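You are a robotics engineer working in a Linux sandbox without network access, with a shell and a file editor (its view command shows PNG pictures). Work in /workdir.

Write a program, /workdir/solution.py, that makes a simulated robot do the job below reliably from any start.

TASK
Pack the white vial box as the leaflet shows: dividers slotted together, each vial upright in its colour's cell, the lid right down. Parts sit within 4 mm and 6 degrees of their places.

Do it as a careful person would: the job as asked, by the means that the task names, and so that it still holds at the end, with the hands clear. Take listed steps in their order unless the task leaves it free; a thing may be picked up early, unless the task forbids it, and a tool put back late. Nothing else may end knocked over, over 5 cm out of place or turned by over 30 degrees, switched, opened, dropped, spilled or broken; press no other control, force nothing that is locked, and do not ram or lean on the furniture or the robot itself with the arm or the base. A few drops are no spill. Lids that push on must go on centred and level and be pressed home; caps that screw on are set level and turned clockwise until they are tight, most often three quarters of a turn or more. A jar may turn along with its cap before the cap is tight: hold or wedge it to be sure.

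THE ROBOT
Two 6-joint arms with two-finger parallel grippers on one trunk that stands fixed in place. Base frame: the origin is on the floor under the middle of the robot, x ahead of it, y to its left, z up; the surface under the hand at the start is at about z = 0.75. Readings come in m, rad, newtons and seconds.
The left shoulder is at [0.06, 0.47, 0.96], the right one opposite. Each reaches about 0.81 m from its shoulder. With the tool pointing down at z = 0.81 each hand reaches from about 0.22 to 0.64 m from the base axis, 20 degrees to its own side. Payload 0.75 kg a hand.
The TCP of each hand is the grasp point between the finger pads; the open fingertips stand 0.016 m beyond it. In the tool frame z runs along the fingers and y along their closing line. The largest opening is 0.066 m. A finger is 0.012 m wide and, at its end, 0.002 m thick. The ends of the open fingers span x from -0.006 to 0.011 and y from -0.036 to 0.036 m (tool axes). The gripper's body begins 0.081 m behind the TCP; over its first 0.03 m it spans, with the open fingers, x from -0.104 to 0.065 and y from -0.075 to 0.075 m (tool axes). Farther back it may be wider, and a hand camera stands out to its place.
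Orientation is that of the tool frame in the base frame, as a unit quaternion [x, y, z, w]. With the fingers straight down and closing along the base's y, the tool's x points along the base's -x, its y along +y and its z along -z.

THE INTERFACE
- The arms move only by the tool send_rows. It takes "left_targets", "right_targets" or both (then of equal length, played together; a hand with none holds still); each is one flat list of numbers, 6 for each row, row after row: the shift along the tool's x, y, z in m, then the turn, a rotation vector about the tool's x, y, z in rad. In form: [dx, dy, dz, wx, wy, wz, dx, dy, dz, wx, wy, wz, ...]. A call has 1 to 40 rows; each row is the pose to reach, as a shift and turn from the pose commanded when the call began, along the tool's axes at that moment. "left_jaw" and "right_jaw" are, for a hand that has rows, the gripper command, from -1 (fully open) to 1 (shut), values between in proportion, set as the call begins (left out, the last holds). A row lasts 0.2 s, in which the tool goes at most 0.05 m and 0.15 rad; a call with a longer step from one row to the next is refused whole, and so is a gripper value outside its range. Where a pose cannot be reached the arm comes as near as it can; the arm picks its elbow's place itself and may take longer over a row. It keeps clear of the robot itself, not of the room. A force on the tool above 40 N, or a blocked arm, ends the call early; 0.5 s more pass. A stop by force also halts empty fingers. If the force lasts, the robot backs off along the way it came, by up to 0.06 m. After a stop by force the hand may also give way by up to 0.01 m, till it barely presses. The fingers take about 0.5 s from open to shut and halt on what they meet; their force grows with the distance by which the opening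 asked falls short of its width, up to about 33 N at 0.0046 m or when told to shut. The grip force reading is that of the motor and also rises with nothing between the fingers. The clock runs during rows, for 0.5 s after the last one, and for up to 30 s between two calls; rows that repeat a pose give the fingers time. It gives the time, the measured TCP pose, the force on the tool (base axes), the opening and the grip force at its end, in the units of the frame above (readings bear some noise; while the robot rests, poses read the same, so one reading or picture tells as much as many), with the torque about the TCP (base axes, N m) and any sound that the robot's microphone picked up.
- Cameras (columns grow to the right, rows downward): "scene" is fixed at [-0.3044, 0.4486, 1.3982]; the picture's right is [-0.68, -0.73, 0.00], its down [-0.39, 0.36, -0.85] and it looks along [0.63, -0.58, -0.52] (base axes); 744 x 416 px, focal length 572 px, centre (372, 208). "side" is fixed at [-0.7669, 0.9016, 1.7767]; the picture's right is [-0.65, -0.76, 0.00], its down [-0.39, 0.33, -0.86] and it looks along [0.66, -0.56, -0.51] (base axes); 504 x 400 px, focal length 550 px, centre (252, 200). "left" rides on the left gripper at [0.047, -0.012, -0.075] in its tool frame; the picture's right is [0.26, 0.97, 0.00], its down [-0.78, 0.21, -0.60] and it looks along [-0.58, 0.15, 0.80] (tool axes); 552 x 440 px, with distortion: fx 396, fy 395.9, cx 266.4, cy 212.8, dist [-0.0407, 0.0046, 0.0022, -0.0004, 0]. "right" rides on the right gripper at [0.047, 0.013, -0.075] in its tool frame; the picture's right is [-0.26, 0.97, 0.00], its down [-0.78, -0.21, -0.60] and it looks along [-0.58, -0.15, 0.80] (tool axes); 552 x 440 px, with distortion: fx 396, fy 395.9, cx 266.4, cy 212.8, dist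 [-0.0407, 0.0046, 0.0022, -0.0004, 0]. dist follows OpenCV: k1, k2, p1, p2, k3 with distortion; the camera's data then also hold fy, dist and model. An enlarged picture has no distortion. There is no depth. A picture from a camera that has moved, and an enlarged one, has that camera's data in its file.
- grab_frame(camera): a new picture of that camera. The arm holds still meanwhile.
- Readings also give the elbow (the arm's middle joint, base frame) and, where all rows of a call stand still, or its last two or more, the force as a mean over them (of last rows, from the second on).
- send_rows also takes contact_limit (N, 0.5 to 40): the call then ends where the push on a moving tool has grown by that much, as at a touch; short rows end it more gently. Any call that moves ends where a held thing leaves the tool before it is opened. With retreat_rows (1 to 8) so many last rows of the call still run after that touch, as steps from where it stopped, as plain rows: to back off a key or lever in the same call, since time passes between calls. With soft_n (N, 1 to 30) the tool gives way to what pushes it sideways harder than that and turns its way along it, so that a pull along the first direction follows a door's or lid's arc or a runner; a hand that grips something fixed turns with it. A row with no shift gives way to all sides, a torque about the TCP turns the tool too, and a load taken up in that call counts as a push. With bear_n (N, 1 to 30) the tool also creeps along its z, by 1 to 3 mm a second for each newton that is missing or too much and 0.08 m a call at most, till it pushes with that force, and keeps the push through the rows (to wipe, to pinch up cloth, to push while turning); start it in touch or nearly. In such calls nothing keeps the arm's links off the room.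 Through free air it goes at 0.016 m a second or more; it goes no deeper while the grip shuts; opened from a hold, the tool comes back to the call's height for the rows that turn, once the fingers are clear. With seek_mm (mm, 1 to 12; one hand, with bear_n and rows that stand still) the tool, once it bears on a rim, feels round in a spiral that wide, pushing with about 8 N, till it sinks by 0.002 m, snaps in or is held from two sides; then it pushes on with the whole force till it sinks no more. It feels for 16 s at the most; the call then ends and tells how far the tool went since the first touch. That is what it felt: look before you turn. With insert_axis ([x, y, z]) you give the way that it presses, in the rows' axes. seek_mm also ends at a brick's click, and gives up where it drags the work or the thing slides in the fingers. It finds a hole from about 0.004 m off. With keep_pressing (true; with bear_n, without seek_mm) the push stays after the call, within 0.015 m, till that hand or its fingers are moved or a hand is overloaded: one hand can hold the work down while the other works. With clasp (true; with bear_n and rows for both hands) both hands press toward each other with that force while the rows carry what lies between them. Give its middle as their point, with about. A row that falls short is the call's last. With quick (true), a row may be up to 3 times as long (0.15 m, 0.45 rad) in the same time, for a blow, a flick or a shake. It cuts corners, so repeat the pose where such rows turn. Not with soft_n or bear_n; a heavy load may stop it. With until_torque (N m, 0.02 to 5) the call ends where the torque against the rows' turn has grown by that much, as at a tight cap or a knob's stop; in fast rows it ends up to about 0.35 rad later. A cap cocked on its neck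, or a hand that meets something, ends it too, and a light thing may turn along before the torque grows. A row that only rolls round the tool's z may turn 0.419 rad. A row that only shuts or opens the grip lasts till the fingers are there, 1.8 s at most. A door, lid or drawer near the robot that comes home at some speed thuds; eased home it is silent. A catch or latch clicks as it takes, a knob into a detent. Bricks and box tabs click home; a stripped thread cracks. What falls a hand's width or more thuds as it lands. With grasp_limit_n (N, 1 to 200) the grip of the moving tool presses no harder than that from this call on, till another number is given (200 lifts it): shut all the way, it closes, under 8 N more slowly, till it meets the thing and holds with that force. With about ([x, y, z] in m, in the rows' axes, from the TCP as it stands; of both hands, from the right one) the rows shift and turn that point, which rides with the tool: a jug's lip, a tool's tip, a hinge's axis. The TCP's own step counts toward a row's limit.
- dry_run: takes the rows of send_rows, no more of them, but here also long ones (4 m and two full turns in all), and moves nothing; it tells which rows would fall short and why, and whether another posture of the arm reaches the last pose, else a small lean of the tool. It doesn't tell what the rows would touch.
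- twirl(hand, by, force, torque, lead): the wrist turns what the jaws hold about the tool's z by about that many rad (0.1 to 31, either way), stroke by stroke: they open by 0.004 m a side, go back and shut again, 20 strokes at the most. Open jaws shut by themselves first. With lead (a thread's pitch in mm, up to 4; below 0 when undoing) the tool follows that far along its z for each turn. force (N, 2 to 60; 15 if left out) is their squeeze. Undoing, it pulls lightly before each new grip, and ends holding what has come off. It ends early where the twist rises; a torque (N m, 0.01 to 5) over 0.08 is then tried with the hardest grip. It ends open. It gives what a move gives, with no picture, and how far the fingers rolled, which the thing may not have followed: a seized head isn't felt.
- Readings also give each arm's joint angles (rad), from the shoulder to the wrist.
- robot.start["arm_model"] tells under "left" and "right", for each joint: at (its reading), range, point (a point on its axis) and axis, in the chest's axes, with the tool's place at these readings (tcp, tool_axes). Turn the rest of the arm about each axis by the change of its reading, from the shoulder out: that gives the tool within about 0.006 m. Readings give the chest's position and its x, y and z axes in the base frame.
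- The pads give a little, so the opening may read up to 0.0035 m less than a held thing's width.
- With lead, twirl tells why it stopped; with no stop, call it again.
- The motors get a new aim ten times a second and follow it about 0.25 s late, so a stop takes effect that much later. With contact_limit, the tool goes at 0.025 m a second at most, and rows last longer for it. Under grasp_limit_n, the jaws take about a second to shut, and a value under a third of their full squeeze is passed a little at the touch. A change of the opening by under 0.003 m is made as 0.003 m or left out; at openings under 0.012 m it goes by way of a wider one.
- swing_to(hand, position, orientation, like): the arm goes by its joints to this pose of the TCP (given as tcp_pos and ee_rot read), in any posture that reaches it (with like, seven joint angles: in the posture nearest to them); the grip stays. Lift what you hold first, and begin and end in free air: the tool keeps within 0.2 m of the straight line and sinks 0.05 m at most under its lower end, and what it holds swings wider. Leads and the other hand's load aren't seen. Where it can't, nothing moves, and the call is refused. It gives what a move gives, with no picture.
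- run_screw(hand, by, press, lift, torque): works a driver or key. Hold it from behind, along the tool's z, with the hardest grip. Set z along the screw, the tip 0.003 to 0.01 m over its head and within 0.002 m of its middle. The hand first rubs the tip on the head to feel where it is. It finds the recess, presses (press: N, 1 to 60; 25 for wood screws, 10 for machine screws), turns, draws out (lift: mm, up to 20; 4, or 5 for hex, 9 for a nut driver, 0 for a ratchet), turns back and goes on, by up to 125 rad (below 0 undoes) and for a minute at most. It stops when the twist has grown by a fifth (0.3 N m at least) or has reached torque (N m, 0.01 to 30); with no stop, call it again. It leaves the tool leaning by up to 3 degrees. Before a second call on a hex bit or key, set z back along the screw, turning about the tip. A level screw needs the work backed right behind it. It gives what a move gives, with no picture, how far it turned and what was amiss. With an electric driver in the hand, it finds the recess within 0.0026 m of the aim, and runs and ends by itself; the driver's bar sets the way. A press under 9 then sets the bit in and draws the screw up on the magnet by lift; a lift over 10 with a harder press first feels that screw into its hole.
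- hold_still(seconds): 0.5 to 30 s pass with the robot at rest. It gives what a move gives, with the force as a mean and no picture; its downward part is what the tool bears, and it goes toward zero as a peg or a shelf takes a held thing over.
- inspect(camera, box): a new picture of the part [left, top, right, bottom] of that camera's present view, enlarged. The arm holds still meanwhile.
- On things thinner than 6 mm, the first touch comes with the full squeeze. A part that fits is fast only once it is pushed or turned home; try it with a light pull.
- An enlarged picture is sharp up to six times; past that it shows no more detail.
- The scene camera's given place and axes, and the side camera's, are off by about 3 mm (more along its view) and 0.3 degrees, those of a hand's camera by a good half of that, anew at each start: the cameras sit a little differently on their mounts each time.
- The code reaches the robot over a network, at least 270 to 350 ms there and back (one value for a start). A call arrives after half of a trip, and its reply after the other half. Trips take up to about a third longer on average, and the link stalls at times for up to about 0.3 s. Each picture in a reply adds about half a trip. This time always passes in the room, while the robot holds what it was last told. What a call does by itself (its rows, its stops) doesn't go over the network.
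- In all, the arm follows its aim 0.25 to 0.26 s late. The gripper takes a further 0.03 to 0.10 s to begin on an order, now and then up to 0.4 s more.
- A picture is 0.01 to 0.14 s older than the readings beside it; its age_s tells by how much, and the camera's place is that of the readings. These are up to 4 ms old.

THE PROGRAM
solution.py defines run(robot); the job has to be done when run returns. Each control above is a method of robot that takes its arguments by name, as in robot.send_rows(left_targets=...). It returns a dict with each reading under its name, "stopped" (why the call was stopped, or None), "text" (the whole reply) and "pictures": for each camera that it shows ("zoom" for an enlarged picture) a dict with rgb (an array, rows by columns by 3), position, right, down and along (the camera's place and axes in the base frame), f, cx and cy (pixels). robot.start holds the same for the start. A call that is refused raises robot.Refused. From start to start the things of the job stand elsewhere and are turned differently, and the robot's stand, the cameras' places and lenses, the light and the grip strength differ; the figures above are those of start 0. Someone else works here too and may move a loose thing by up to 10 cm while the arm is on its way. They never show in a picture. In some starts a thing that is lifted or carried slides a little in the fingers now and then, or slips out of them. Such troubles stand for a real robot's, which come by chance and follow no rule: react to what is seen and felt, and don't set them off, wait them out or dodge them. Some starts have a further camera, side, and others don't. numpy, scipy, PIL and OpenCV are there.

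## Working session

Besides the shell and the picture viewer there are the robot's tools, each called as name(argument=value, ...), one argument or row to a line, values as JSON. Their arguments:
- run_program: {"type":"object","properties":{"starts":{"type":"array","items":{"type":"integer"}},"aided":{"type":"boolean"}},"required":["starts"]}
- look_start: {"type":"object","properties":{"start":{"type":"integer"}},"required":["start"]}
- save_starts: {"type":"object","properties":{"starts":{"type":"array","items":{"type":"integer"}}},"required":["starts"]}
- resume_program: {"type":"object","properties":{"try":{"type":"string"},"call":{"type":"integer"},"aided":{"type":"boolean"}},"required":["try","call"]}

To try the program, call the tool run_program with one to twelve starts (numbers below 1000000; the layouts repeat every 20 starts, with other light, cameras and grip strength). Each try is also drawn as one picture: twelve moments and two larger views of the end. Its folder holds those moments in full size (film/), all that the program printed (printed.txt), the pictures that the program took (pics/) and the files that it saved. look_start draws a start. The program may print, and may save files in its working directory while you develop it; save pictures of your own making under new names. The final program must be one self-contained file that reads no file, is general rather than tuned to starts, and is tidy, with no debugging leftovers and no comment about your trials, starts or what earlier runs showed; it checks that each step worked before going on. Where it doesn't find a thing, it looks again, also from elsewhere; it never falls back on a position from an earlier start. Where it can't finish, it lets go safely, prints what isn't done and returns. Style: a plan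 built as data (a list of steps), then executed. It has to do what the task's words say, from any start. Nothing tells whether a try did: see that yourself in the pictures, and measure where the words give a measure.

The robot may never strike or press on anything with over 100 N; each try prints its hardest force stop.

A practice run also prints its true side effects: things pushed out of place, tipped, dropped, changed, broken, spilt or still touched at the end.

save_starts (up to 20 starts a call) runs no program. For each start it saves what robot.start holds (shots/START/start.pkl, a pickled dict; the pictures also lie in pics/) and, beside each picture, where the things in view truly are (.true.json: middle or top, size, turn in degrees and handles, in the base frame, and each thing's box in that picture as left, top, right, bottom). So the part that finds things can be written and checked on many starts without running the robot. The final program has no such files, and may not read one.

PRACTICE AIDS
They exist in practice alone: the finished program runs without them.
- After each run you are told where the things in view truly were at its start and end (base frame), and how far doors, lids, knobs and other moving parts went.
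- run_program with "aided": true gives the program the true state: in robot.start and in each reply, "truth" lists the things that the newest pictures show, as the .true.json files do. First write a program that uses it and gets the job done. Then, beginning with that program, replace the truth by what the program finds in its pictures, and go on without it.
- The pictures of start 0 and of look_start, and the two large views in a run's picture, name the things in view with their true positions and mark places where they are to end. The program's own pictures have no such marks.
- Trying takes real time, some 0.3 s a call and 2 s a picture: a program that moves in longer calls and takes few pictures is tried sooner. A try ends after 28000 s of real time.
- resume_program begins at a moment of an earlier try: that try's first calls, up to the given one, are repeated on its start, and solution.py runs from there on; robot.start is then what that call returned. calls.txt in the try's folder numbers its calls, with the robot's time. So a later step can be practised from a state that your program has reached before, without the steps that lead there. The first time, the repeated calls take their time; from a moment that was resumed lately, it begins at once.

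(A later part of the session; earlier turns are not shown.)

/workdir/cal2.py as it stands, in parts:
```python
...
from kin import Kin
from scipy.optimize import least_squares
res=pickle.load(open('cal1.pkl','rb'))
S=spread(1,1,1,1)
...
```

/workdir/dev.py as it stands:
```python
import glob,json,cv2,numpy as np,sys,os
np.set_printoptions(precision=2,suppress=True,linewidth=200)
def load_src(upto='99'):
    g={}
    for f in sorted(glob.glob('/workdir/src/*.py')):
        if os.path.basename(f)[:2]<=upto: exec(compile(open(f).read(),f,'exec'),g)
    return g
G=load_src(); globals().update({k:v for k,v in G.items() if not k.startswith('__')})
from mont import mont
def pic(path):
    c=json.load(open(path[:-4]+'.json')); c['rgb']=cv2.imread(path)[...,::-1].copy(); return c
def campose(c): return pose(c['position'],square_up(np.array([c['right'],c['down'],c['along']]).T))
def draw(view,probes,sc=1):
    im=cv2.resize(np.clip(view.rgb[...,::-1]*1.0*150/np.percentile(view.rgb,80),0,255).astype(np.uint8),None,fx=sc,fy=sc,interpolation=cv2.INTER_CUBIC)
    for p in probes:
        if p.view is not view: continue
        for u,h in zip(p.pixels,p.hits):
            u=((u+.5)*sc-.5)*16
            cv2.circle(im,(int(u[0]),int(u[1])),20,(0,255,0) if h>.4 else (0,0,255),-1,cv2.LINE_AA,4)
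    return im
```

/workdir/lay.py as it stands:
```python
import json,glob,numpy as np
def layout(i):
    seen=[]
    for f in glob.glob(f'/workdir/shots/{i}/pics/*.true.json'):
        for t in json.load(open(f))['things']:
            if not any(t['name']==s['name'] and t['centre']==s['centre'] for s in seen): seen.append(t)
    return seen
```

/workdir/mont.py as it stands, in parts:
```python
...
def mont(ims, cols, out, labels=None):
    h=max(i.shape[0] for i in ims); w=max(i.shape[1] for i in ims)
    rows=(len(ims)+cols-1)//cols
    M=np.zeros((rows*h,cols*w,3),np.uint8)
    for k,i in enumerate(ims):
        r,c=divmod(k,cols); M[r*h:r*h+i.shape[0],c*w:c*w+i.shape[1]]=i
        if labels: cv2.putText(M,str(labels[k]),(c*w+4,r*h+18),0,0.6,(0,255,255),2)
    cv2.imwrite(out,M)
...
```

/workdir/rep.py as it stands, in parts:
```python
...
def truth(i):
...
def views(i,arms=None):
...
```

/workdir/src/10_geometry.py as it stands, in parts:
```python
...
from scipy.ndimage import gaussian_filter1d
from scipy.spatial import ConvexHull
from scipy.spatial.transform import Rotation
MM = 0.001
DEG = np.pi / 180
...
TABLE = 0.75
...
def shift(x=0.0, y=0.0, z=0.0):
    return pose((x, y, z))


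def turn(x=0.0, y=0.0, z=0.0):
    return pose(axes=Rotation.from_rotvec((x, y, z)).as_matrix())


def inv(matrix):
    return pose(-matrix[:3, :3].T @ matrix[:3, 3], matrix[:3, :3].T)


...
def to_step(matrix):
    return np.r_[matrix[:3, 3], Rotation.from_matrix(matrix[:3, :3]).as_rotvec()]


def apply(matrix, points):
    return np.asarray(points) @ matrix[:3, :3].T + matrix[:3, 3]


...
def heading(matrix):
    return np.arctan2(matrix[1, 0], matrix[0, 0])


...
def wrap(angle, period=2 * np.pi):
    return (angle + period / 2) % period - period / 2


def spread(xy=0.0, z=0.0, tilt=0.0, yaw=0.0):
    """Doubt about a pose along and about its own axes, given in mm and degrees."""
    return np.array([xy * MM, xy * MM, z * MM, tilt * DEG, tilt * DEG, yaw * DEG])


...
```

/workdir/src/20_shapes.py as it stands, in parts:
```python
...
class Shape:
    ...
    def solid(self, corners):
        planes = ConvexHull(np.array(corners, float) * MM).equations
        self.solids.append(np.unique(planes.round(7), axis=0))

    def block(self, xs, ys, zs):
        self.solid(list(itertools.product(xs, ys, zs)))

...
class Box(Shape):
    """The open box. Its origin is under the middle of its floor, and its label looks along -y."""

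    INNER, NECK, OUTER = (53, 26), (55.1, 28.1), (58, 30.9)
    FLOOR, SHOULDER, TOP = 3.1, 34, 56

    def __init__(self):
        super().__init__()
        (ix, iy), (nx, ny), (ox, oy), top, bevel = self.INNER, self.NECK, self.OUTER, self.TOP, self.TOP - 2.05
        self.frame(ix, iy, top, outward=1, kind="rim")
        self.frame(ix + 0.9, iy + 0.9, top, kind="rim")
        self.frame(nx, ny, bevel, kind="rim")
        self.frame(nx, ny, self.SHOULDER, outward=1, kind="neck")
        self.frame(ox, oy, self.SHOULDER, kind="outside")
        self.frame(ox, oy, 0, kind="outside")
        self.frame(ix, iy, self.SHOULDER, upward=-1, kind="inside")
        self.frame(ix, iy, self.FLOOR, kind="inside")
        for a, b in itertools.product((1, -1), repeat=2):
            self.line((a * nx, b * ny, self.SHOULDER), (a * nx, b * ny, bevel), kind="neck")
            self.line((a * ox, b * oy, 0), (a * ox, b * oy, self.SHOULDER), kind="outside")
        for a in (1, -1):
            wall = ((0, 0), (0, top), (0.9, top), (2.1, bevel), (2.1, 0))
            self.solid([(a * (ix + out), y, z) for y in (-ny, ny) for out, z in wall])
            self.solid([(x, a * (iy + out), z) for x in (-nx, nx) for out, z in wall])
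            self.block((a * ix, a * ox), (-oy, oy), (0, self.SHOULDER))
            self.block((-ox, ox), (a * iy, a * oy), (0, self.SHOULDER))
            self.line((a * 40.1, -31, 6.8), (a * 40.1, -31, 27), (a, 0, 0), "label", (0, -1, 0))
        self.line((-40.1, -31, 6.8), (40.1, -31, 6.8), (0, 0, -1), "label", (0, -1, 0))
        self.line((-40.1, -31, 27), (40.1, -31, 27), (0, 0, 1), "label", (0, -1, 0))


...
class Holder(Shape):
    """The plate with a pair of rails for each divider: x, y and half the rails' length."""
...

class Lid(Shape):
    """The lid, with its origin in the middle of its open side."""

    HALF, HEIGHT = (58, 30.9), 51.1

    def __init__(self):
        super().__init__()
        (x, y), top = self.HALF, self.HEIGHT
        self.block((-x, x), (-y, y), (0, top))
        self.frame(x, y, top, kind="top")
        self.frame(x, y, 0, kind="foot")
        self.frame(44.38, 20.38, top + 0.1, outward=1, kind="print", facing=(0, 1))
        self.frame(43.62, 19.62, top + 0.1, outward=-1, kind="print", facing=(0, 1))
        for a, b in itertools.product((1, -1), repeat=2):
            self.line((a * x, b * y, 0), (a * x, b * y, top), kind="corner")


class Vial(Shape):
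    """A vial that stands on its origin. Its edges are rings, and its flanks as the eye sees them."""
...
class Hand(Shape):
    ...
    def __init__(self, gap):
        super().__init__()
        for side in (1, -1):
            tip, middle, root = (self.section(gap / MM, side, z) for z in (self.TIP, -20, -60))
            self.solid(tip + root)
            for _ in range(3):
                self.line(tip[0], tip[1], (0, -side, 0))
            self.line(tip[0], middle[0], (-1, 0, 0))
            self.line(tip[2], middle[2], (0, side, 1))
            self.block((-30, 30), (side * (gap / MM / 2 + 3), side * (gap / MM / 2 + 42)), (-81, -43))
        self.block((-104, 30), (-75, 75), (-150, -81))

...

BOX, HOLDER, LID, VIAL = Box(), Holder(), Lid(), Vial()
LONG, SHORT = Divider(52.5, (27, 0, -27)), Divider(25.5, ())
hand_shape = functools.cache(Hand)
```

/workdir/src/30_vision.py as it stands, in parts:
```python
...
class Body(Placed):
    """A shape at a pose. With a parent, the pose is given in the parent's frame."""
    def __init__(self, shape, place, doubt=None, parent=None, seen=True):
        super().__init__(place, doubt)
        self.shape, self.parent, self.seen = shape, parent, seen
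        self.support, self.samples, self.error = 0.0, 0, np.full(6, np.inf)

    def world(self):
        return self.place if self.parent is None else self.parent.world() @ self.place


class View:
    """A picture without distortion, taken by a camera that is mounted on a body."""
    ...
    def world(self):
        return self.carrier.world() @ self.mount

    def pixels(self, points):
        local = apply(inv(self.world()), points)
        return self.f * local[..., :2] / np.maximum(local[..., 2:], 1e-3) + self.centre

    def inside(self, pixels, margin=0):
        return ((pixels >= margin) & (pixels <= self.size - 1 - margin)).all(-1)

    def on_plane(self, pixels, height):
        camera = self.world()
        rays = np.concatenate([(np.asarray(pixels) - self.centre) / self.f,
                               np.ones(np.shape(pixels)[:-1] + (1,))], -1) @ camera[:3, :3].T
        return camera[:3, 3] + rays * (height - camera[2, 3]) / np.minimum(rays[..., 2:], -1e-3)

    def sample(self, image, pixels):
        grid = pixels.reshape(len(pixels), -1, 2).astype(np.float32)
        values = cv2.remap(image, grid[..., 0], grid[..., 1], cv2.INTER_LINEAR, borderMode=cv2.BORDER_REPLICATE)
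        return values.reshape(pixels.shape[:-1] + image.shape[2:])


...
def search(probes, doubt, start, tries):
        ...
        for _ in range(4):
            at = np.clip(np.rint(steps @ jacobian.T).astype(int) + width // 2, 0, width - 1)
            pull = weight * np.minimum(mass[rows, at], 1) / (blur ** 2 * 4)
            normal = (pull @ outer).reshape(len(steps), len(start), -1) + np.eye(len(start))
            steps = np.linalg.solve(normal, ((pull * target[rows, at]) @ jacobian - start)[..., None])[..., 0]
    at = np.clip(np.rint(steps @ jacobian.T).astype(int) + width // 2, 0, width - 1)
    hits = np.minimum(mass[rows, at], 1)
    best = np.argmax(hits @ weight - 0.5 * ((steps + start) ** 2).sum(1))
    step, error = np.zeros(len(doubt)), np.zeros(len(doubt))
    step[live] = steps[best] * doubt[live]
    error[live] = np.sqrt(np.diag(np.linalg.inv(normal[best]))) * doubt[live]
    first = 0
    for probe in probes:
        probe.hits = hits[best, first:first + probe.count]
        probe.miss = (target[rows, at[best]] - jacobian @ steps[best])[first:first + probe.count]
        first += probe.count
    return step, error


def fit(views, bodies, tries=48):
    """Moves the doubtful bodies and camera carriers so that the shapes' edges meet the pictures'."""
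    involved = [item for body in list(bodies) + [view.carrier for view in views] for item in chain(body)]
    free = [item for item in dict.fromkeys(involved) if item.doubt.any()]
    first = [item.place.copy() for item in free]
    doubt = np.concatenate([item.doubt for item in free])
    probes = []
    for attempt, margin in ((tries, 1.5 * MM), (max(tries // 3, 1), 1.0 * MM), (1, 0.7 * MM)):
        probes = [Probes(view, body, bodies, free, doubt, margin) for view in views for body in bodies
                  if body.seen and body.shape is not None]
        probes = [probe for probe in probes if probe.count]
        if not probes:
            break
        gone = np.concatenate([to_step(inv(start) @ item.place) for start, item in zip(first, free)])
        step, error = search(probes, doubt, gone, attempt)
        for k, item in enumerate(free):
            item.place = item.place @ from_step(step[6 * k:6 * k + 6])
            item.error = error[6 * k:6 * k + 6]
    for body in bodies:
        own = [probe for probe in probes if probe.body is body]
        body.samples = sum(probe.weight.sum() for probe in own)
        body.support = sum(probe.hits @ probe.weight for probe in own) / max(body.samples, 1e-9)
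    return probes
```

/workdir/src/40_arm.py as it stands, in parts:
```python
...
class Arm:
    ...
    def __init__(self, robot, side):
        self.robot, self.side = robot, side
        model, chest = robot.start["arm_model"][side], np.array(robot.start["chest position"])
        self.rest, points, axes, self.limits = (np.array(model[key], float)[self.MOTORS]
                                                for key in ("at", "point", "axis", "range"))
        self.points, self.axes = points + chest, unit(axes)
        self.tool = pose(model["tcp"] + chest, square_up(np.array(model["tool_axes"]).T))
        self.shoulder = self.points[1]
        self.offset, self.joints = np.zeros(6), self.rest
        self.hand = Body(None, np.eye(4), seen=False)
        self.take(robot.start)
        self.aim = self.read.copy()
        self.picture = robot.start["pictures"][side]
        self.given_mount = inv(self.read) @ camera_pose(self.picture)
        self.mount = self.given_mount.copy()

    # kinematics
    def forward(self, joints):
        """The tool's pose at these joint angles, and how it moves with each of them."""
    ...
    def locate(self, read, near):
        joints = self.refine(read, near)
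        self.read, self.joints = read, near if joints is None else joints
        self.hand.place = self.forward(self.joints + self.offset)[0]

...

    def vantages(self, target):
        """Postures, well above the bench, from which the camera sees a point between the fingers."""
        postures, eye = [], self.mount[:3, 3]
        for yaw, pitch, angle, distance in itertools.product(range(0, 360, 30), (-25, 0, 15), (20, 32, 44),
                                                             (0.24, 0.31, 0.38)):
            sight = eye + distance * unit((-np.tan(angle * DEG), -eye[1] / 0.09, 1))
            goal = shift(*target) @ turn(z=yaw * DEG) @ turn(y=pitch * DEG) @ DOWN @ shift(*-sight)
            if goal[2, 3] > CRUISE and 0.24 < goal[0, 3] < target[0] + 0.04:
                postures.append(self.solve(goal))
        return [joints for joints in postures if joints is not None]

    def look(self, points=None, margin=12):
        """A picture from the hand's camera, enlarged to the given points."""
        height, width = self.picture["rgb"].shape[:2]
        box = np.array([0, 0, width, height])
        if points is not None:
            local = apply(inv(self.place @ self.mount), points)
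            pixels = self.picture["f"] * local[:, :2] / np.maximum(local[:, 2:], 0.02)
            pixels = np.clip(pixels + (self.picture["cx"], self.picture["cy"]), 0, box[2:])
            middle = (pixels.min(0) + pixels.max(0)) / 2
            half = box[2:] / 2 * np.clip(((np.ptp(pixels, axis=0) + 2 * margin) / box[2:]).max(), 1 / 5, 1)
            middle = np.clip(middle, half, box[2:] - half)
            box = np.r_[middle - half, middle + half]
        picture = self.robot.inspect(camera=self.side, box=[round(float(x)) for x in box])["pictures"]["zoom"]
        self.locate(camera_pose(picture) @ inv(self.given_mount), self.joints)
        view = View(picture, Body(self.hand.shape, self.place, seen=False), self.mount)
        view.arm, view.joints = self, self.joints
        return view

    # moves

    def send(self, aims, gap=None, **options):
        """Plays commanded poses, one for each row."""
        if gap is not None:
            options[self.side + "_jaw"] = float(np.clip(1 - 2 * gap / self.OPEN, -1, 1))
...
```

View /workdir/v/a.png

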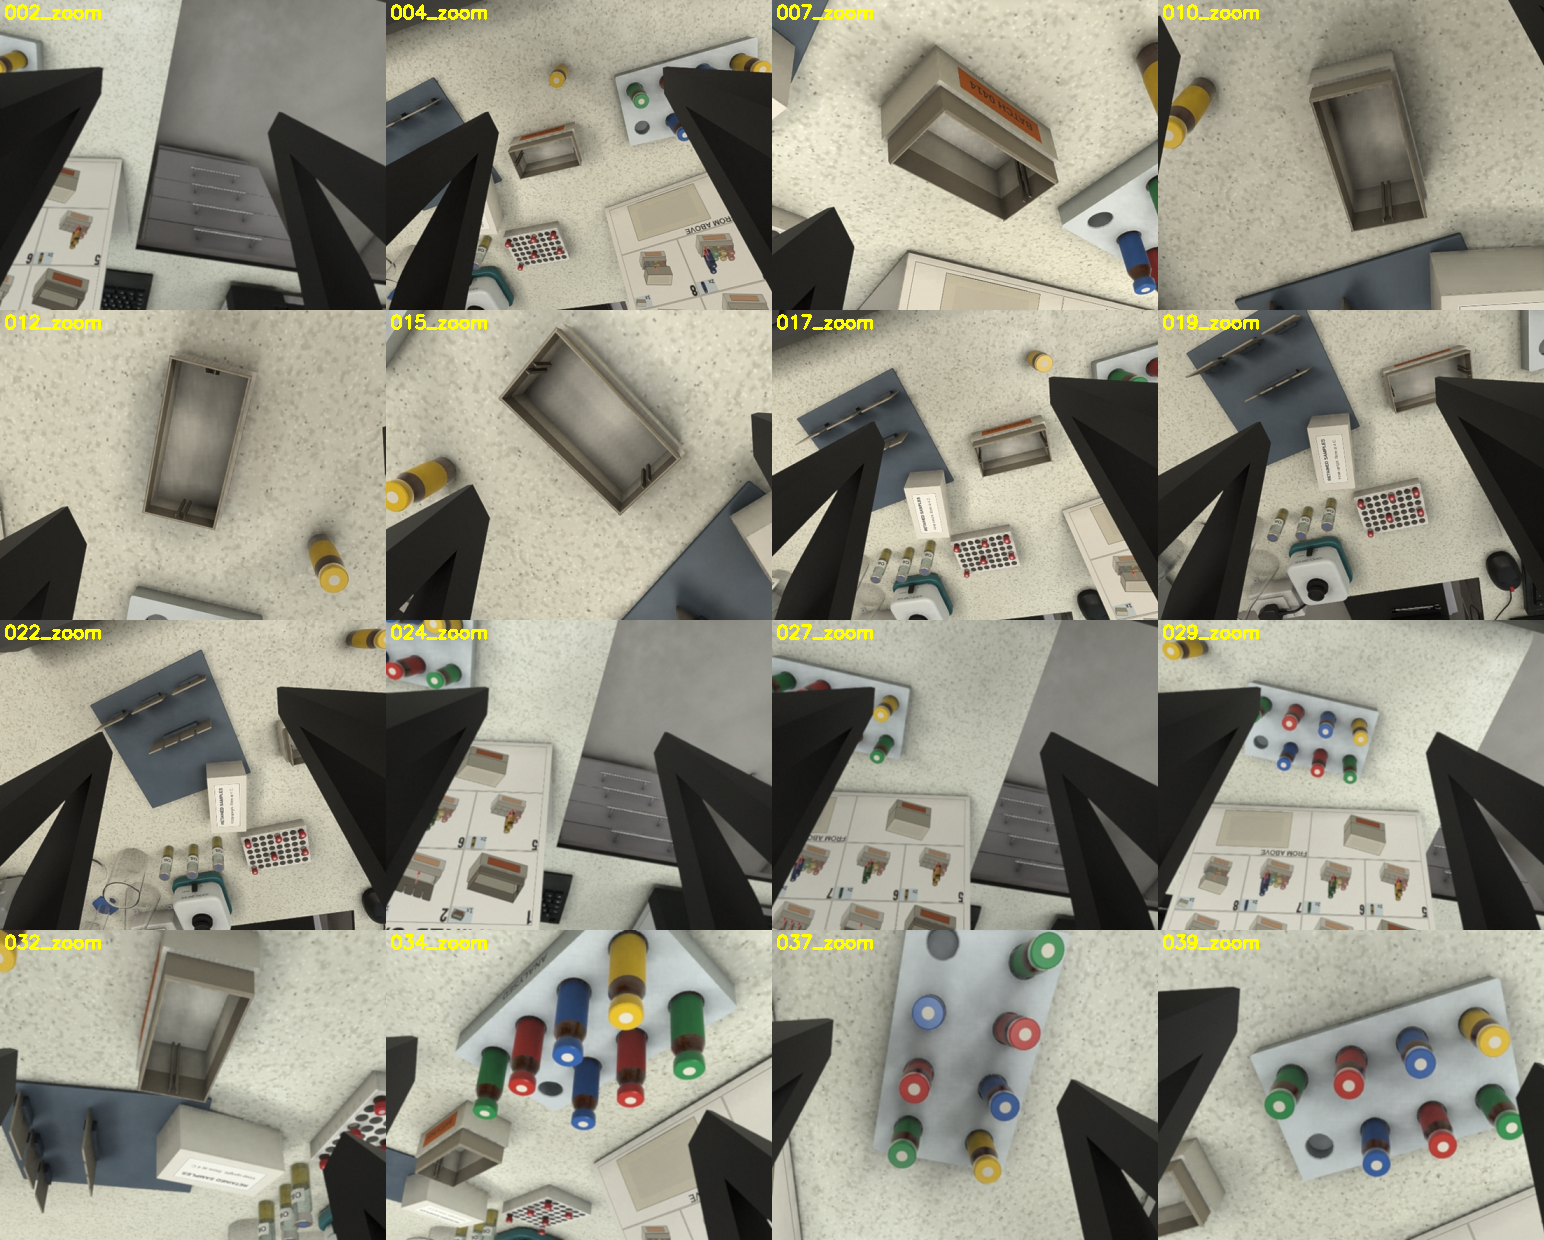

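```bash
cd /workdir && python3 - <<'EOF'
s=open('src/20_shapes.py').read()
s=s.replace('''class Lid(Shape):''','''class Stand(Shape):
    """The block with holes that the vials stand in."""

    HALF, TOP, FLOOR = (100, 60), 22, 4

    def __init__(self):
        super().__init__()
        x, y = self.HALF
        self.block((-x, x), (-y, y), (0, self.TOP))
        self.frame(x, y, self.TOP, kind="top")
        self.frame(x, y, 0, kind="foot")


class Lid(Shape):''')
s=s.replace('BOX, HOLDER, LID, VIAL = Box(), Holder(), Lid(), Vial()','BOX, HOLDER, STAND, LID, VIAL = Box(), Holder(), Stand(), Lid(), Vial()')
s=s.replace('HALF, HEIGHT = (58, 30.9), 51.1','HALF, TOP = (58, 30.9), 51.1').replace('(x, y), top = self.HALF, self.HEIGHT','(x, y), top = self.HALF, self.TOP')
s=s.replace('''    FLOOR, SHOULDER, TOP = 3.1, 34, 56
''','''    FLOOR, SHOULDER, TOP, HALF = 3.1, 34, 56, (54, 27)
''')
open('src/20_shapes.py','w').write(s)

s=open('src/30_vision.py').read()
s=s.replace('''    step, error = np.zeros(len(doubt)), np.zeros(len(doubt))
    step[live] = steps[best] * doubt[live]
    error[live] = np.sqrt(np.diag(np.linalg.inv(normal[best]))) * doubt[live]
''','''    step, variance = np.zeros(len(doubt)), np.zeros((len(doubt), len(doubt)))
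    step[live] = steps[best] * doubt[live]
    variance[np.ix_(live, live)] = np.linalg.inv(normal[best]) * np.outer(doubt[live], doubt[live])
''').replace('return step, error','return step, variance').replace('step, error = search','step, variance = search')
s=s.replace('item.error = error[6 * k:6 * k + 6]','item.variance = variance[6 * k:6 * k + 6, 6 * k:6 * k + 6]')
s=s.replace('self.support, self.samples, self.error = 0.0, 0, np.full(6, np.inf)','self.support, self.samples, self.variance = 0.0, 0, np.eye(6)')
s=s.replace('''    def sample(self, image, pixels):''','''    def flatten(self, image, frame, pitch, count):
        """The picture as it would lie on the frame's xy plane, count by count points about its origin."""
        plane = (inv(self.world()) @ frame)[:3, [0, 1, 3]]
        grid = np.array([[pitch, 0, -pitch * (count - 1) / 2], [0, pitch, -pitch * (count - 1) / 2], [0, 0, 1]])
        lens = np.array([[self.f, 0, self.centre[0]], [0, self.f, self.centre[1]], [0, 0, 1]])
        return cv2.warpPerspective(image, lens @ plane @ grid, (count, count),
                                   flags=cv2.INTER_LINEAR | cv2.WARP_INVERSE_MAP)

    @functools.cached_property
    def clear(self):
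        """1 where the picture shows the bench, 0 where the fingers are in the way."""
        mask = np.zeros(self.size[::-1], np.uint8)
        mask[2:-2, 2:-2] = 1
        for corners in self.carrier.shape.fingers:
            hull = cv2.convexHull(self.pixels(apply(self.carrier.world(), corners)).astype(np.int32))
            cv2.fillConvexPoly(mask, hull, 0)
        return cv2.erode(mask, np.ones((7, 7), np.uint8)).astype(np.float32)

    @functools.cached_property
    def colour(self):
        """The picture with its colour cast taken out; the bench's bright parts count as white."""
        rgb = cv2.GaussianBlur(self.rgb.astype(np.float32), (0, 0), 0.8)
        low = rgb.min(2)
        return rgb / np.median(rgb[low >= np.percentile(low, 80)], axis=0)

    def sample(self, image, pixels):''')
open('src/30_vision.py','w').write(s)

s=open('src/20_shapes.py').read()
s=s.replace('''        super().__init__()
        for side in (1, -1):
            tip, middle, root''','''        super().__init__()
        self.fingers = []
        for side in (1, -1):
            tip, middle, root''').replace('''            self.solid(tip + root)
''','''            self.solid(tip + root)
            self.fingers.append(np.array(tip + root) * MM)
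''')
open('src/20_shapes.py','w').write(s)

s=open('src/40_arm.py').read()
s=s.replace('''    def vantages(self''','''    def find_fingers(self):
        """Sets the camera's place on the hand by where the fingers show in its picture."""
        picture = self.picture
        lens = np.array([[picture["f"], 0, picture["cx"] - 0.5], [0, picture["fy"], picture["cy"] - 0.5], [0, 0, 1]])
        square = lens.copy()
        square[1, 1] = square[0, 0]
        rgb = cv2.undistort(np.asarray(picture["rgb"]), lens, np.array(picture["dist"]), None, square)
        fingers = Body(hand_shape(self.OPEN), np.eye(4), spread(2, 2.5, 0.15, 0.15))
        fit([View({**picture, "rgb": rgb}, Body(None, np.eye(4)), self.given_mount)], [fingers], 100)
        self.mount = self.plain_mount = inv(fingers.place) @ self.given_mount

    def vantages(self''')
open('src/40_arm.py','w').write(s)
EOF
cat > src/35_finding.py <<'EOF'


# ---------------------------------------------------------------- first guesses at where things are

HUES = {"red": 0, "yellow": 48, "green": 135, "blue": 220}


def on_bench(points):
    return (points[..., 0] > 0.17) & (points[..., 0] < 0.62) & (np.abs(points[..., 1]) < 0.6)


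def hue_of(colour):
    red, green, blue = np.moveaxis(np.asarray(colour), -1, 0)
    return np.arctan2(np.sqrt(3) * (green - blue), 2 * red - green - blue)


def saturation(colour):
    return (colour.max(-1) - colour.min(-1)) / (colour.max(-1) + 0.12)


def colour_name(colour):
    return min(HUES, key=lambda name: abs(wrap(hue_of(colour) - HUES[name] * DEG)))


def grid_points(frame, pitch, count):
    line = (np.arange(count) - (count - 1) / 2) * pitch
    return apply(frame, np.stack([*np.meshgrid(line, line), np.zeros((count, count))], -1))


def peaks(score, floor, apart):
    """Rows and columns of the local maxima above a floor."""
    return zip(*np.nonzero((score > floor) & (score >= cv2.dilate(score, np.ones((apart, apart), np.uint8)))))


def rectangles(view, shape, count, slack=1):
    """Upright poses of the shape at which the rectangle of its top best meets the picture's edges."""
    pitch, size = 2 * MM, 300
    middle = view.on_plane(view.size * (0.5, 0.33), TABLE + shape.TOP * MM)
    found = []
    for yaw in np.arange(0, 90, 3) * DEG:
        frame = shift(*middle) @ turn(z=yaw)
        tone, clear = (view.flatten(image, frame, pitch, size) for image in (view.tone, view.clear))
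        sides = []
        for along in (0, 1):
            slope = cv2.blur(cv2.Sobel(tone, -1, along, 1 - along, ksize=1), (1, 7) if along else (7, 1))
            power = cv2.transform(slope * slope, np.ones((1, 3)) / 3)
            strength = np.where(clear > 0.99, power / (power + 0.07 ** 2), 0.25).astype(np.float32)
            sides.append(cv2.dilate(strength, np.ones((1, 2 * slack + 1) if along else (2 * slack + 1, 1), np.uint8)))
        points = grid_points(frame, pitch, size)
        for quarter in (0, 1):
            x, y = (round(half * MM / pitch) for half in shape.HALF[::1 - 2 * quarter])
            level, upright = cv2.blur(sides[0], (2 * x + 1, 1)), cv2.blur(sides[1], (1, 2 * y + 1))
            four = np.array([np.roll(level, y, 0), np.roll(level, -y, 0), np.roll(upright, x, 1), np.roll(upright, -x, 1)])
            score = np.sqrt(four.clip(0)).mean(0) * on_bench(points)
            found += [(score[at], points[at], yaw + quarter * np.pi / 2) for at in peaks(score, score.max() * 0.85, 9)]
    best = []
    for _, point, yaw in sorted(found, key=lambda item: -item[0]):
        place = shift(*point[:2], TABLE) @ turn(z=yaw)
        if len(best) < count and not any(np.linalg.norm((place - other)[:2, 3]) < 8 * MM
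                                         and abs(wrap(yaw - heading(other), np.pi)) < 8 * DEG for other in best):
            best.append(place)
    return best


def caps(view, height=TABLE + 0.08):
    """The colour and place of each cap that shows: a coloured ring round a white disc."""
    pitch, size = 1 * MM, 700
    frame = shift(*view.on_plane(view.size * (0.5, 0.33), height))
    colour = view.flatten(view.colour * view.clear[..., None], frame, pitch, size)
    vivid = cv2.GaussianBlur(saturation(colour), (0, 0), 1)
    around = np.rint([(7 * np.sin(angle), 7 * np.cos(angle)) for angle in np.arange(10) * np.pi / 5]).astype(int)
    score = np.min([np.roll(vivid, offset, (0, 1)) for offset in around], 0) - vivid
    points = grid_points(frame, pitch, size)
    score = cv2.GaussianBlur(score, (0, 0), 1) * on_bench(points) * (colour.min(2) > 0.45)
    return [(colour_name(colour[tuple((at + around).T % size)].mean(0)), points[at], score[at])
            for at in peaks(score, 0.1, 15)]
EOF
cat > t.py <<'EOF'
from rep import *
import time
S=spread(1,1,1,1)
for i in range(20):
    A,V=views(i); T=truth(i); t=time.time()
    v=V[1]; out=[]
    for c in rectangles(v,BOX,4,1):
        best=None
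        for fl in(0,np.pi):
            b=Body(BOX,c@turn(z=fl),spread(4,10,3,3)); fit([v],[b,v.carrier],32)
            if best is None or b.support>best.support: best=b
        e=to_step(inv(T['box'])@best.place)/S
        out.append(f'{best.support:.2f}/{best.samples:.0f}:{np.hypot(*e[:2]):.0f},{e[5]:.0f}')
    print(i,round(time.time()-t,1),*out)
EOF
OPENBLAS_NUM_THREADS=1 python3 t.py
```

```text
0 1.9 0.55/124:232,155 0.72/176:23,-177 0.52/127:209,157 0.47/136:225,-19
1 1.8 0.71/178:5,1 0.47/120:186,170 0.50/122:202,172 0.45/129:198,-15
2 1.8 0.53/118:235,164 0.50/132:222,-12 0.49/137:225,-16 0.39/115:226,176
3 1.8 0.45/133:194,-178 0.38/131:203,-167 0.48/142:201,-2 0.35/145:201,-11
4 1.8 0.52/142:210,17 0.54/149:198,18 0.50/145:202,23 0.51/139:203,12
5 1.8 0.75/173:19,2 0.51/123:201,2 0.45/123:206,9 0.43/111:177,-179
6 1.8 0.56/126:180,165 0.76/180:25,-1 0.51/124:182,168 0.47/128:181,158
7 1.8 0.67/184:22,-2 0.51/147:205,-13 0.54/141:212,-10 0.44/124:199,163
8 1.8 0.44/113:182,-180 0.39/125:191,9 0.39/127:187,-7 0.40/127:162,-1
9 1.7 0.58/123:253,-158 0.51/126:227,-158 0.57/127:242,-159 0.44/117:244,-164
10 1.8 0.52/147:203,19 0.52/144:211,20 0.52/154:206,23 0.50/146:209,15
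11 1.8 0.52/123:142,-172 0.54/130:145,-168 0.51/127:128,-169 0.40/128:143,-156
12 1.8 0.69/183:20,3 0.54/118:194,-173 0.55/121:201,-170 0.50/115:201,-179
13 1.8 0.71/182:13,2 0.50/127:186,177 0.45/135:199,2 0.68/183:13,2
14 1.8 0.67/179:18,-1 0.56/120:248,-180 0.51/123:239,-180 0.50/138:228,-1
15 1.8 0.51/122:228,156 0.52/141:213,-25 0.45/125:222,150 0.45/116:222,162
16 1.8 0.53/145:194,-14 0.56/144:204,-12 0.52/153:195,-9 0.50/145:196,-18
17 1.8 0.55/125:207,-8 0.56/116:191,172 0.55/123:194,175 0.39/138:200,6
18 1.8 0.54/115:255,-178 0.69/186:37,-2 0.50/131:244,4 0.49/137:245,-4
19 1.8 0.62/192:9,-3 0.51/145:212,-13 0.50/141:224,-14 0.50/139:222,-10
```

```bash
cd /workdir && python3 - <<'EOF'
s=open('src/35_finding.py').read()
old=s[s.index('        sides = []\n'):s.index('        points = grid_points(frame, pitch, size)\n        for quarter')]
new='''        slopes = [cv2.Sobel(tone, -1, along, 1 - along, ksize=1) for along in (0, 1)]
        sides = []
        for across, along, stretch in ((*slopes, (9, 1)), (*slopes[::-1], (1, 9))):
            power = cv2.transform(cv2.blur(across, stretch) ** 2, np.ones((1, 3)) / 3)
            clutter = cv2.transform(cv2.blur(along ** 2, stretch), np.ones((1, 3)) / 3)
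            strength = np.where(clear > 0.99, power / (power + 6 * clutter + 0.05 ** 2), 0.25).astype(np.float32)
            sides.append(cv2.dilate(strength, np.ones([3 if n > 1 else 1 for n in stretch], np.uint8)))
'''
s=s.replace(old,new).replace('count, slack=1','count')
open('src/35_finding.py','w').write(s)
EOF
sed -i 's/rectangles(v,BOX,4,1)/rectangles(v,BOX,4)/' t.py; OPENBLAS_NUM_THREADS=1 python3 t.py
```

```text
0 2.9 0.72/191:23,3 0.55/123:235,157 0.40/120:206,66 0.71/190:23,3
1 3.2 0.71/178:5,1 0.68/179:5,2 0.45/116:179,167 0.68/163:5,-179
2 4.2 0.66/181:18,-1 0.67/181:19,-0 0.36/169:172,76 0.37/146:185,161
3 4.1 0.36/145:193,-176 0.63/174:15,-1 0.46/137:193,-178 0.63/171:15,-0
4 3.6 0.72/188:19,2 0.54/138:210,17 0.52/127:192,-162 0.72/184:20,2
5 4.3 0.75/173:19,2 0.35/196:188,93 0.43/170:26,0 0.74/173:19,2
6 4.0 0.78/180:25,-1 0.55/128:175,164 0.37/133:197,162 0.70/181:25,-1
7 2.9 0.67/168:22,178 0.66/185:22,-1 0.68/168:23,177 0.47/131:190,167
8 2.9 0.69/137:17,0 0.31/135:202,158 0.59/138:18,-1 0.49/116:178,-179
9 3.7 0.73/183:29,-1 0.40/117:224,-131 0.72/183:29,-1 0.45/120:223,111
10 2.7 0.33/147:228,145 0.51/128:189,-161 0.50/145:215,18 0.45/135:179,-160
11 4.6 0.35/138:159,138 0.50/124:140,-170 0.72/131:35,5 0.33/177:212,-178
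12 4.7 0.69/166:20,-177 0.41/127:242,173 0.67/184:21,4 0.48/156:26,-176
13 3.1 0.71/181:11,2 0.69/165:12,-178 0.53/130:183,174 0.66/164:11,-179
14 4.4 0.67/178:18,-1 0.67/163:19,179 0.66/179:18,-0 0.39/116:220,87
15 3.7 0.71/178:11,-0 0.48/138:210,-24 0.55/115:231,157 0.71/179:10,-0
16 4.1 0.68/156:7,2 0.50/138:187,168 0.55/143:204,-13 0.50/140:171,167
17 3.4 0.69/153:26,177 0.66/168:25,-4 0.58/124:210,-7 0.54/118:186,171
18 3.8 0.70/185:38,-2 0.68/186:37,-2 0.66/184:36,-1 0.40/198:124,-94
19 4.3 0.62/173:9,177 0.59/191:8,-3 0.61/168:12,176 0.52/126:206,166
```

```bash
cd /workdir && cat >> src/35_finding.py <<'EOF'


def colours_at(view, body, points):
    """The colours that the view shows at those of a body's points that the fingers leave free."""
    pixels = view.pixels(apply(body.world(), points))[None]
    return view.sample(view.colour, pixels)[view.sample(view.clear, pixels) * view.inside(pixels) > 0.99]


def label_showing(views, box, side=-1):
    """How much of the orange label the views show on one long side of the box; 1 for a whole one."""
    points = np.array(list(itertools.product(range(-36, 37, 8), (31 * side,), (9, 17, 25)))) * MM
    colours = [colours_at(view, box, points) for view in views
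               if apply(inv(box.world()), view.world()[:3, 3])[1] * side > 0.05]
    orange = [(np.abs(hue_of(seen) - 24 * DEG) < 14 * DEG) & (saturation(seen) > 0.4) for seen in colours]
    return sum(part.sum() for part in orange) / len(points)


def evidence(body):
    """A fit's support, marked down where few edges showed."""
    return body.support * body.samples / (body.samples + 20)


def matches(shape, view, doubt, count=4, near=None):
    """Bodies of that shape fitted to a view, from the likely places; with near, only from those about there."""
    guesses = rectangles(view, shape, count, near)
    bodies = [Body(shape, guess, doubt) for guess in guesses]
    for body in bodies:
        fit([view], [body, view.carrier], 32)
    return bodies
EOF
python3 - <<'EOF'
s=open('/workdir/src/35_finding.py').read()
s=s.replace('''def rectangles(view, shape, count):
    """Upright poses of the shape at which the rectangle of its top best meets the picture's edges."""
    pitch, size = 2 * MM, 300
    middle = view.on_plane(view.size * (0.5, 0.33), TABLE + shape.TOP * MM)
    found = []
    for yaw in np.arange(0, 90, 3) * DEG:
''','''def rectangles(view, shape, count, near=None):
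    """Upright poses of the shape at which the rectangle of its top best meets the picture's edges."""
    pitch, size, yaws = 2 * MM, 300, np.arange(0, 90, 3) * DEG
    middle = view.on_plane(view.size * (0.5, 0.33), TABLE + shape.TOP * MM)
    if near is not None:
        size, yaws = max(shape.HALF) + 60, heading(near) + np.arange(-9, 10, 3) * DEG
        middle[:2] = near[:2, 3]
    found = []
    for yaw in yaws:
''').replace('for quarter in (0, 1):','for quarter in (0, 1) if near is None else (0,):')
s=s.replace('''            four = np.array([np.roll(level, y, 0), np.roll(level, -y, 0), np.roll(upright, x, 1), np.roll(upright, -x, 1)])
            score = np.sqrt(four.clip(0)).mean(0) * on_bench(points)
''','''            four = [np.roll(level, y, 0), np.roll(level, -y, 0), np.roll(upright, x, 1), np.roll(upright, -x, 1)]
            score = np.sqrt(np.clip(four, 0, 1)).mean(0) * on_bench(points)
            score[:y] = score[-y:] = score[:, :x] = score[:, -x:] = 0
''')
open('/workdir/src/35_finding.py','w').write(s)
s=open('/workdir/src/10_geometry.py').read()
s=s.replace('from scipy.spatial import ConvexHull','from scipy.optimize import least_squares\nfrom scipy.spatial import ConvexHull')
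open('/workdir/src/10_geometry.py','w').write(s)
EOF
cat > src/45_calibration.py <<'EOF'


class Calibration:
    """Works out the arms' joint offsets from sightings of level things that stay where they are."""

    DOUBT = np.array([15, 8, 8, 45, 20, 25, 4, 4, 4]) / 1000    # rad: six joints, then the camera's turn

    def __init__(self, arms):
        self.arms, self.sightings = list(arms), []
        self.found = np.zeros((len(self.arms), 9))

    def add(self, view, landmark, fitted):
        root = np.linalg.inv(np.linalg.cholesky(fitted.variance + np.diag(spread(0.2, 0.2, 0.05, 0.05) ** 2)))
        place = fitted.place @ turn(z=np.pi * round((heading(landmark.place) - heading(fitted.place)) / np.pi))
        flip = np.kron(np.eye(2), (inv(fitted.place) @ place)[:3, :3])
        self.sightings.append((view, landmark, inv(view.world()) @ place, root @ flip))
        return self.solve()

    def solve(self):
        """Updates the arms and the landmarks, and tells how badly each sighting still fits."""
        landmarks = list(dict.fromkeys(sighting[1] for sighting in self.sightings))

        def misses(guess):
            self.found = guess[:self.found.size].reshape(self.found.shape)
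            for arm, found in zip(self.arms, self.found * self.DOUBT):
                arm.offset, arm.mount = found[:6], turn(*found[6:]) @ arm.plain_mount
            for landmark, (x, y, yaw) in zip(landmarks, guess[self.found.size:].reshape(-1, 3)):
                landmark.place = shift(x, y, TABLE) @ turn(z=yaw)
            return np.concatenate([self.found.ravel()] + [
                root @ to_step(inv(view.arm.rebase(view).world() @ seen) @ landmark.place)
                for view, landmark, seen, root in self.sightings])

        first = np.r_[self.found.ravel(), np.ravel([(*mark.place[:2, 3], heading(mark.place)) for mark in landmarks])]
        left = misses(least_squares(misses, first, x_scale="jac", max_nfev=15).x)[self.found.size:]
        for arm in self.arms:
            arm.locate(arm.read, arm.joints)
        return np.sqrt((left.reshape(-1, 6) ** 2).mean(1))
EOF
python3 - <<'EOF'
s=open('/workdir/src/40_arm.py').read()
s=s.replace('''        view.arm, view.joints = self, self.joints
        return view
''','''        view.arm, view.joints = self, self.joints
        return view

    def rebase(self, view):
        """Brings the camera's place in an earlier view up to date with the calibration."""
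        view.carrier.place, view.mount = self.forward(view.joints + self.offset)[0], self.mount
        return view
''').replace('        self.mount = self.given_mount.copy()\n','        self.mount = self.plain_mount = self.given_mount\n')
open('/workdir/src/40_arm.py','w').write(s)
EOF
cat > t.py <<'EOF'
from rep import *
import time,sys
S=spread(1,1,1,1)
def err(T,b):
    e=to_step(inv(T)@b.place)/S; return f'{np.hypot(*e[:2]):.0f},{wrap(e[5],180):.0f}'
res={}
for i in map(int,sys.argv[1:]):
    A,V=views(i); T=truth(i); t=time.time(); C=Calibration(A.values()); D=spread(4,10,3,3)
    out=[]; ims=[]
    def best(shape,vs,bonus):
        c=[(evidence(b)+bonus(v,b),v,b) for v in vs for b in matches(shape,v,D,3)]
        c.sort(key=lambda x:-x[0]); out.append(' '.join(f'{s:.2f}:{err(T["box" if shape is BOX else "stand"],b)}' for s,v,b in c[:5])); return c[0][1:]
    def sight(v,mark):
        v.arm.rebase(v); b=max(matches(mark.shape,v,D,2,mark.place),key=evidence); b.doubt=spread(2,4,1.5,1.5); pr=fit([v],[b,v.carrier],16)
        ims.append(draw(v,pr)); r=C.add(v,mark,b); return f'{b.support:.2f}/{b.samples:.0f}'
    v,box=best(BOX,[V[k] for k in(1,6,8)],lambda v,b:.3*min(1,label_showing([v],b,1)+label_showing([v],b,-1)))
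    out.append(' '.join(sight(V[k],box) for k in(2,3,4,5)))
    v,stand=best(STAND,[V[k] for k in(0,10,11)],lambda v,b:0)
    out.append(' '.join(sight(V[k],box if k==12 else stand) for k in(13,14,15,12)))
    print(i,round(time.time()-t,1),*out,C.solve(),err(T['box'],box),err(T['stand'],stand),round(label_showing(V[1:9],box),1),round(label_showing(V[1:9],box,1),1),sep=' | ',flush=True)
    mont(ims,4,f'v/c{i}.png')
    pickle.dump((C.found,box.place,stand.place),open(f'v/cal{i}.pkl','wb'))
EOF
export OPENBLAS_NUM_THREADS=1; (python3 t.py 0 1 2 3 4 5 6 7 8 9 > v/o1.txt &  python3 t.py 10 11 12 13 14 15 16 17 18 19 > v/o2.txt; wait); cat v/o1.txt v/o2.txt
```

```text
0 | 18.9 | 0.64:23,3 0.47:235,-23 0.38:198,-16 0.38:208,68 0.35:215,-16 | 0.80/307 0.66/409 0.72/380 0.79/404 | 0.58:13,0 0.46:254,6 0.43:196,6 0.42:476,-1 0.41:203,8 | 0.70/143 0.65/97 0.80/116 0.54/363 | [0.57 1.03 2.13 0.76 0.24 0.51 0.39 0.86] | 2,-0 | 3,-0 | 0.0 | 1.9
1 | 17.2 | 0.78:5,2 0.77:5,1 0.71:4,1 0.48:180,-11 0.39:179,-13 | 0.80/344 0.72/359 0.59/396 0.75/402 | 0.51:202,-8 0.49:214,-7 0.48:237,-7 0.48:217,-9 0.44:192,-4 | 0.70/68 0.64/66 0.99/50 0.80/317 | [1.28 0.73 0.66 0.61 1.37 2.87 6.22 1.88] | 8,0 | 193,-3 | 0.0 | 2.0
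2 | 14.8 | 0.69:19,0 0.67:20,-1 0.61:18,1 0.58:19,-0 0.57:19,-1 | 0.71/345 0.55/388 0.56/412 0.63/451 | 0.65:34,-4 0.65:34,-5 0.49:243,-18 0.46:209,-16 0.45:203,-15 | 0.77/97 0.71/83 0.71/86 0.73/298 | [1.15 1.   1.16 1.18 1.21 0.8  1.17 0.82] | 12,-1 | 12,-1 | 0.0 | 1.0
3 | 11.1 | 0.63:15,-1 0.43:204,1 0.40:193,2 0.33:197,3 0.32:193,4 | 0.73/294 0.54/400 0.49/403 0.68/419 | 0.66:24,-0 0.63:22,-1 0.51:40,90 0.49:71,90 0.46:188,-3 | 0.81/116 0.79/91 0.92/122 0.75/308 | [1.34 4.31 2.53 1.63 0.38 0.35 0.27 0.77] | 2,0 | 3,-0 | 0.0 | 1.0
4 | 10.8 | 0.77:19,2 0.45:215,18 0.45:192,18 0.44:191,17 0.36:202,2 | 0.78/312 0.70/376 0.71/441 0.78/349 | 0.66:32,0 0.59:36,2 0.50:24,-90 0.46:61,-90 0.45:49,-89 | 0.78/116 0.67/92 0.89/113 0.80/315 | [0.57 0.69 1.12 0.81 0.45 0.32 0.42 1.04] | 2,-0 | 1,-0 | 0.0 | 2.0
5 | 10.9 | 0.82:18,2 0.77:19,2 0.47:201,2 0.43:22,3 0.33:28,2 | 0.80/315 0.66/383 0.74/399 0.71/434 | 0.49:74,-89 0.49:222,9 0.47:427,2 0.46:235,8 0.42:250,9 | 0.34/146 0.23/101 0.59/115 0.68/309 | [ 1.9   1.    1.51  1.45 10.79  6.3  15.84 11.51] | 7,-1 | 15,84 | 0.0 | 1.0
6 | 10.7 | 0.91:25,-1 0.85:21,-2 0.52:181,-17 0.52:185,-19 0.48:175,-16 | 0.79/354 0.75/406 0.72/435 0.75/391 | 0.65:20,0 0.64:20,0 0.59:20,-0 0.52:424,1 0.41:358,-89 | 0.83/79 0.82/99 0.89/94 0.74/306 | [0.87 0.92 1.04 1.34 0.93 0.51 0.65 0.96] | 8,2 | 6,1 | 0.0 | 1.9
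7 | 9.4 | 0.78:23,-3 0.78:22,-2 0.74:21,-1 0.47:196,-11 0.40:200,-79 | 0.79/344 0.72/377 0.75/488 0.72/379 | 0.59:21,-3 0.56:21,-3 0.44:225,-9 0.43:233,-10 0.41:77,87 | 0.73/117 0.71/121 0.78/114 0.72/306 | [0.23 0.65 0.67 1.07 0.5  0.5  0.56 0.4 ] | 5,1 | 4,1 | 0.0 | 2.0
8 | 9.0 | 0.88:17,-1 0.86:15,1 0.82:15,-0 0.81:17,0 0.65:20,-1 | 0.80/316 0.64/329 0.66/390 0.79/306 | 0.64:13,-2 0.52:63,87 0.51:421,-3 0.50:432,-3 0.46:69,88 | 0.74/141 0.60/91 0.79/151 0.78/313 | [0.82 1.13 2.52 0.83 0.73 0.95 0.58 1.13] | 10,1 | 7,1 | 0.0 | 2.0
9 | 10.7 | 0.71:29,-1 0.71:29,-1 0.37:234,50 0.36:225,-68 0.34:224,49 | 0.75/314 0.76/392 0.71/440 0.73/398 | 0.64:18,-5 0.59:15,-6 0.53:227,-15 0.44:247,-15 0.42:226,-13 | 0.71/125 0.74/108 0.84/112 0.82/366 | [1.16 0.89 1.58 1.14 1.04 0.77 0.82 0.86] | 4,0 | 3,-0 | 0.0 | 1.6
10 | 17.0 | 0.44:189,19 0.43:216,18 0.32:236,-36 0.30:351,22 0.29:228,-35 | 0.13/124 0.20/448 0.38/486 0.12/157 | 0.75:9,-1 0.66:13,-1 0.66:12,-0 0.49:218,-9 0.46:260,-12 | 0.77/118 0.71/114 0.84/114 0.20/148 | [37.49 25.74 25.32 17.23  0.64  0.73  0.41  1.51] | 186,47 | 7,0 | 0.0 | 0.0
11 | 19.1 | 0.76:35,5 0.43:140,10 0.39:282,1 0.35:155,-44 0.32:286,1 | 0.84/321 0.76/397 0.81/340 0.72/319 | 0.66:21,1 0.57:18,1 0.51:316,-5 0.46:180,-8 0.44:258,85 | 0.71/153 0.87/125 0.78/115 0.79/328 | [0.71 0.84 0.93 0.83 0.55 0.71 0.54 0.53] | 7,0 | 6,0 | 0.0 | 2.9
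12 | 16.6 | 0.82:20,3 0.70:21,5 0.43:190,7 0.43:180,7 0.37:258,7 | 0.80/306 0.69/412 0.66/475 0.69/352 | 0.70:24,5 0.63:25,4 0.61:27,4 0.51:197,3 0.49:180,4 | 0.59/123 0.77/118 0.82/83 0.81/324 | [0.66 0.76 0.73 1.13 4.39 1.71 2.98 1.91] | 9,-1 | 5,-1 | 0.0 | 1.9
13 | 10.7 | 0.81:10,1 0.81:12,2 0.46:183,-6 0.46:207,-6 0.46:183,-6 | 0.81/329 0.69/413 0.63/384 0.79/417 | 0.61:19,2 0.46:215,1 0.45:219,3 0.45:165,1 0.41:398,3 | 0.74/94 0.75/125 0.84/79 0.79/311 | [1.03 0.85 0.95 1.18 0.45 1.   0.36 0.42] | 4,-0 | 4,-0 | 0.0 | 1.9
14 | 11.0 | 0.71:19,-1 0.70:19,-1 0.67:18,-0 0.42:227,0 0.39:221,-89 | 0.80/310 0.65/428 0.67/481 0.69/432 | 0.70:19,-2 0.63:19,-2 0.46:256,-2 0.44:241,-6 0.43:251,-4 | 0.74/145 0.68/124 0.83/116 0.81/317 | [0.61 1.01 0.93 1.38 1.   0.83 0.36 0.83] | 3,0 | 2,0 | 0.0 | 1.7
15 | 9.1 | 0.72:14,0 0.66:15,-1 0.66:13,1 0.60:11,-0 0.46:231,-23 | 0.74/310 0.69/308 0.59/396 0.69/483 | 0.63:16,1 0.49:448,2 0.48:390,-88 0.46:439,2 0.45:383,-90 | 0.77/141 0.75/126 0.64/84 0.68/362 | [0.98 0.75 3.02 0.73 0.61 0.72 0.31 0.38] | 3,0 | 3,-0 | 0.0 | 1.4
16 | 11.8 | 0.75:7,2 0.45:205,-12 0.44:187,-12 0.35:265,-6 0.34:346,-15 | 0.73/317 0.68/456 0.64/431 0.77/397 | 0.74:15,1 0.68:10,2 0.63:4,2 0.49:236,10 0.48:208,10 | 0.77/118 0.72/96 0.86/116 0.71/312 | [0.52 0.43 0.9  0.73 0.75 0.68 0.47 0.84] | 2,1 | 0,0 | 0.0 | 2.0
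17 | 11.5 | 0.81:26,-3 0.79:25,-4 0.48:206,-8 0.46:211,-7 0.30:289,-29 | 0.77/318 0.72/443 0.71/488 0.71/376 | 0.66:6,0 0.53:235,5 0.51:60,90 0.50:60,90 0.43:409,1 | 0.74/84 0.71/101 0.69/90 0.79/312 | [0.59 0.68 1.2  1.47 0.28 0.33 0.36 0.29] | 6,-1 | 4,-1 | 0.0 | 2.2
18 | 10.2 | 0.83:35,-2 0.81:38,-2 0.73:38,-2 0.71:35,-1 0.71:35,-0 | 0.83/322 0.78/333 0.74/357 0.70/417 | 0.74:9,1 0.61:10,0 0.49:408,-87 0.47:212,-7 0.46:292,-3 | 0.77/116 0.75/112 0.85/119 0.78/322 | [1.98 1.32 1.91 1.83 1.   0.71 0.81 1.37] | 12,0 | 8,1 | 0.0 | 0.9
19 | 11.5 | 0.59:9,-3 0.56:12,-4 0.54:8,-2 0.46:214,-13 0.31:391,-13 | 0.72/334 0.56/436 0.50/394 0.70/399 | 0.68:13,2 0.68:15,1 0.50:196,8 0.49:237,6 0.43:448,3 | 0.74/144 0.73/125 0.81/93 0.80/313 | [1.09 1.06 4.22 1.04 0.78 0.59 0.46 0.34] | 3,-0 | 3,-1 | 0.0 | 1.7
```

```bash
cd /workdir && python3 -c "
import cv2
a=cv2.imread('v/c3.png'); b=cv2.imread('v/c19.png'); print(a.shape)
h=a.shape[0]//2; w=a.shape[1]//4
import numpy as np
cv2.imwrite('v/a.png',np.hstack([a[:h,w:3*w],b[:h,2*w:3*w]]))"
```

```text
(886, 2208, 3)
```

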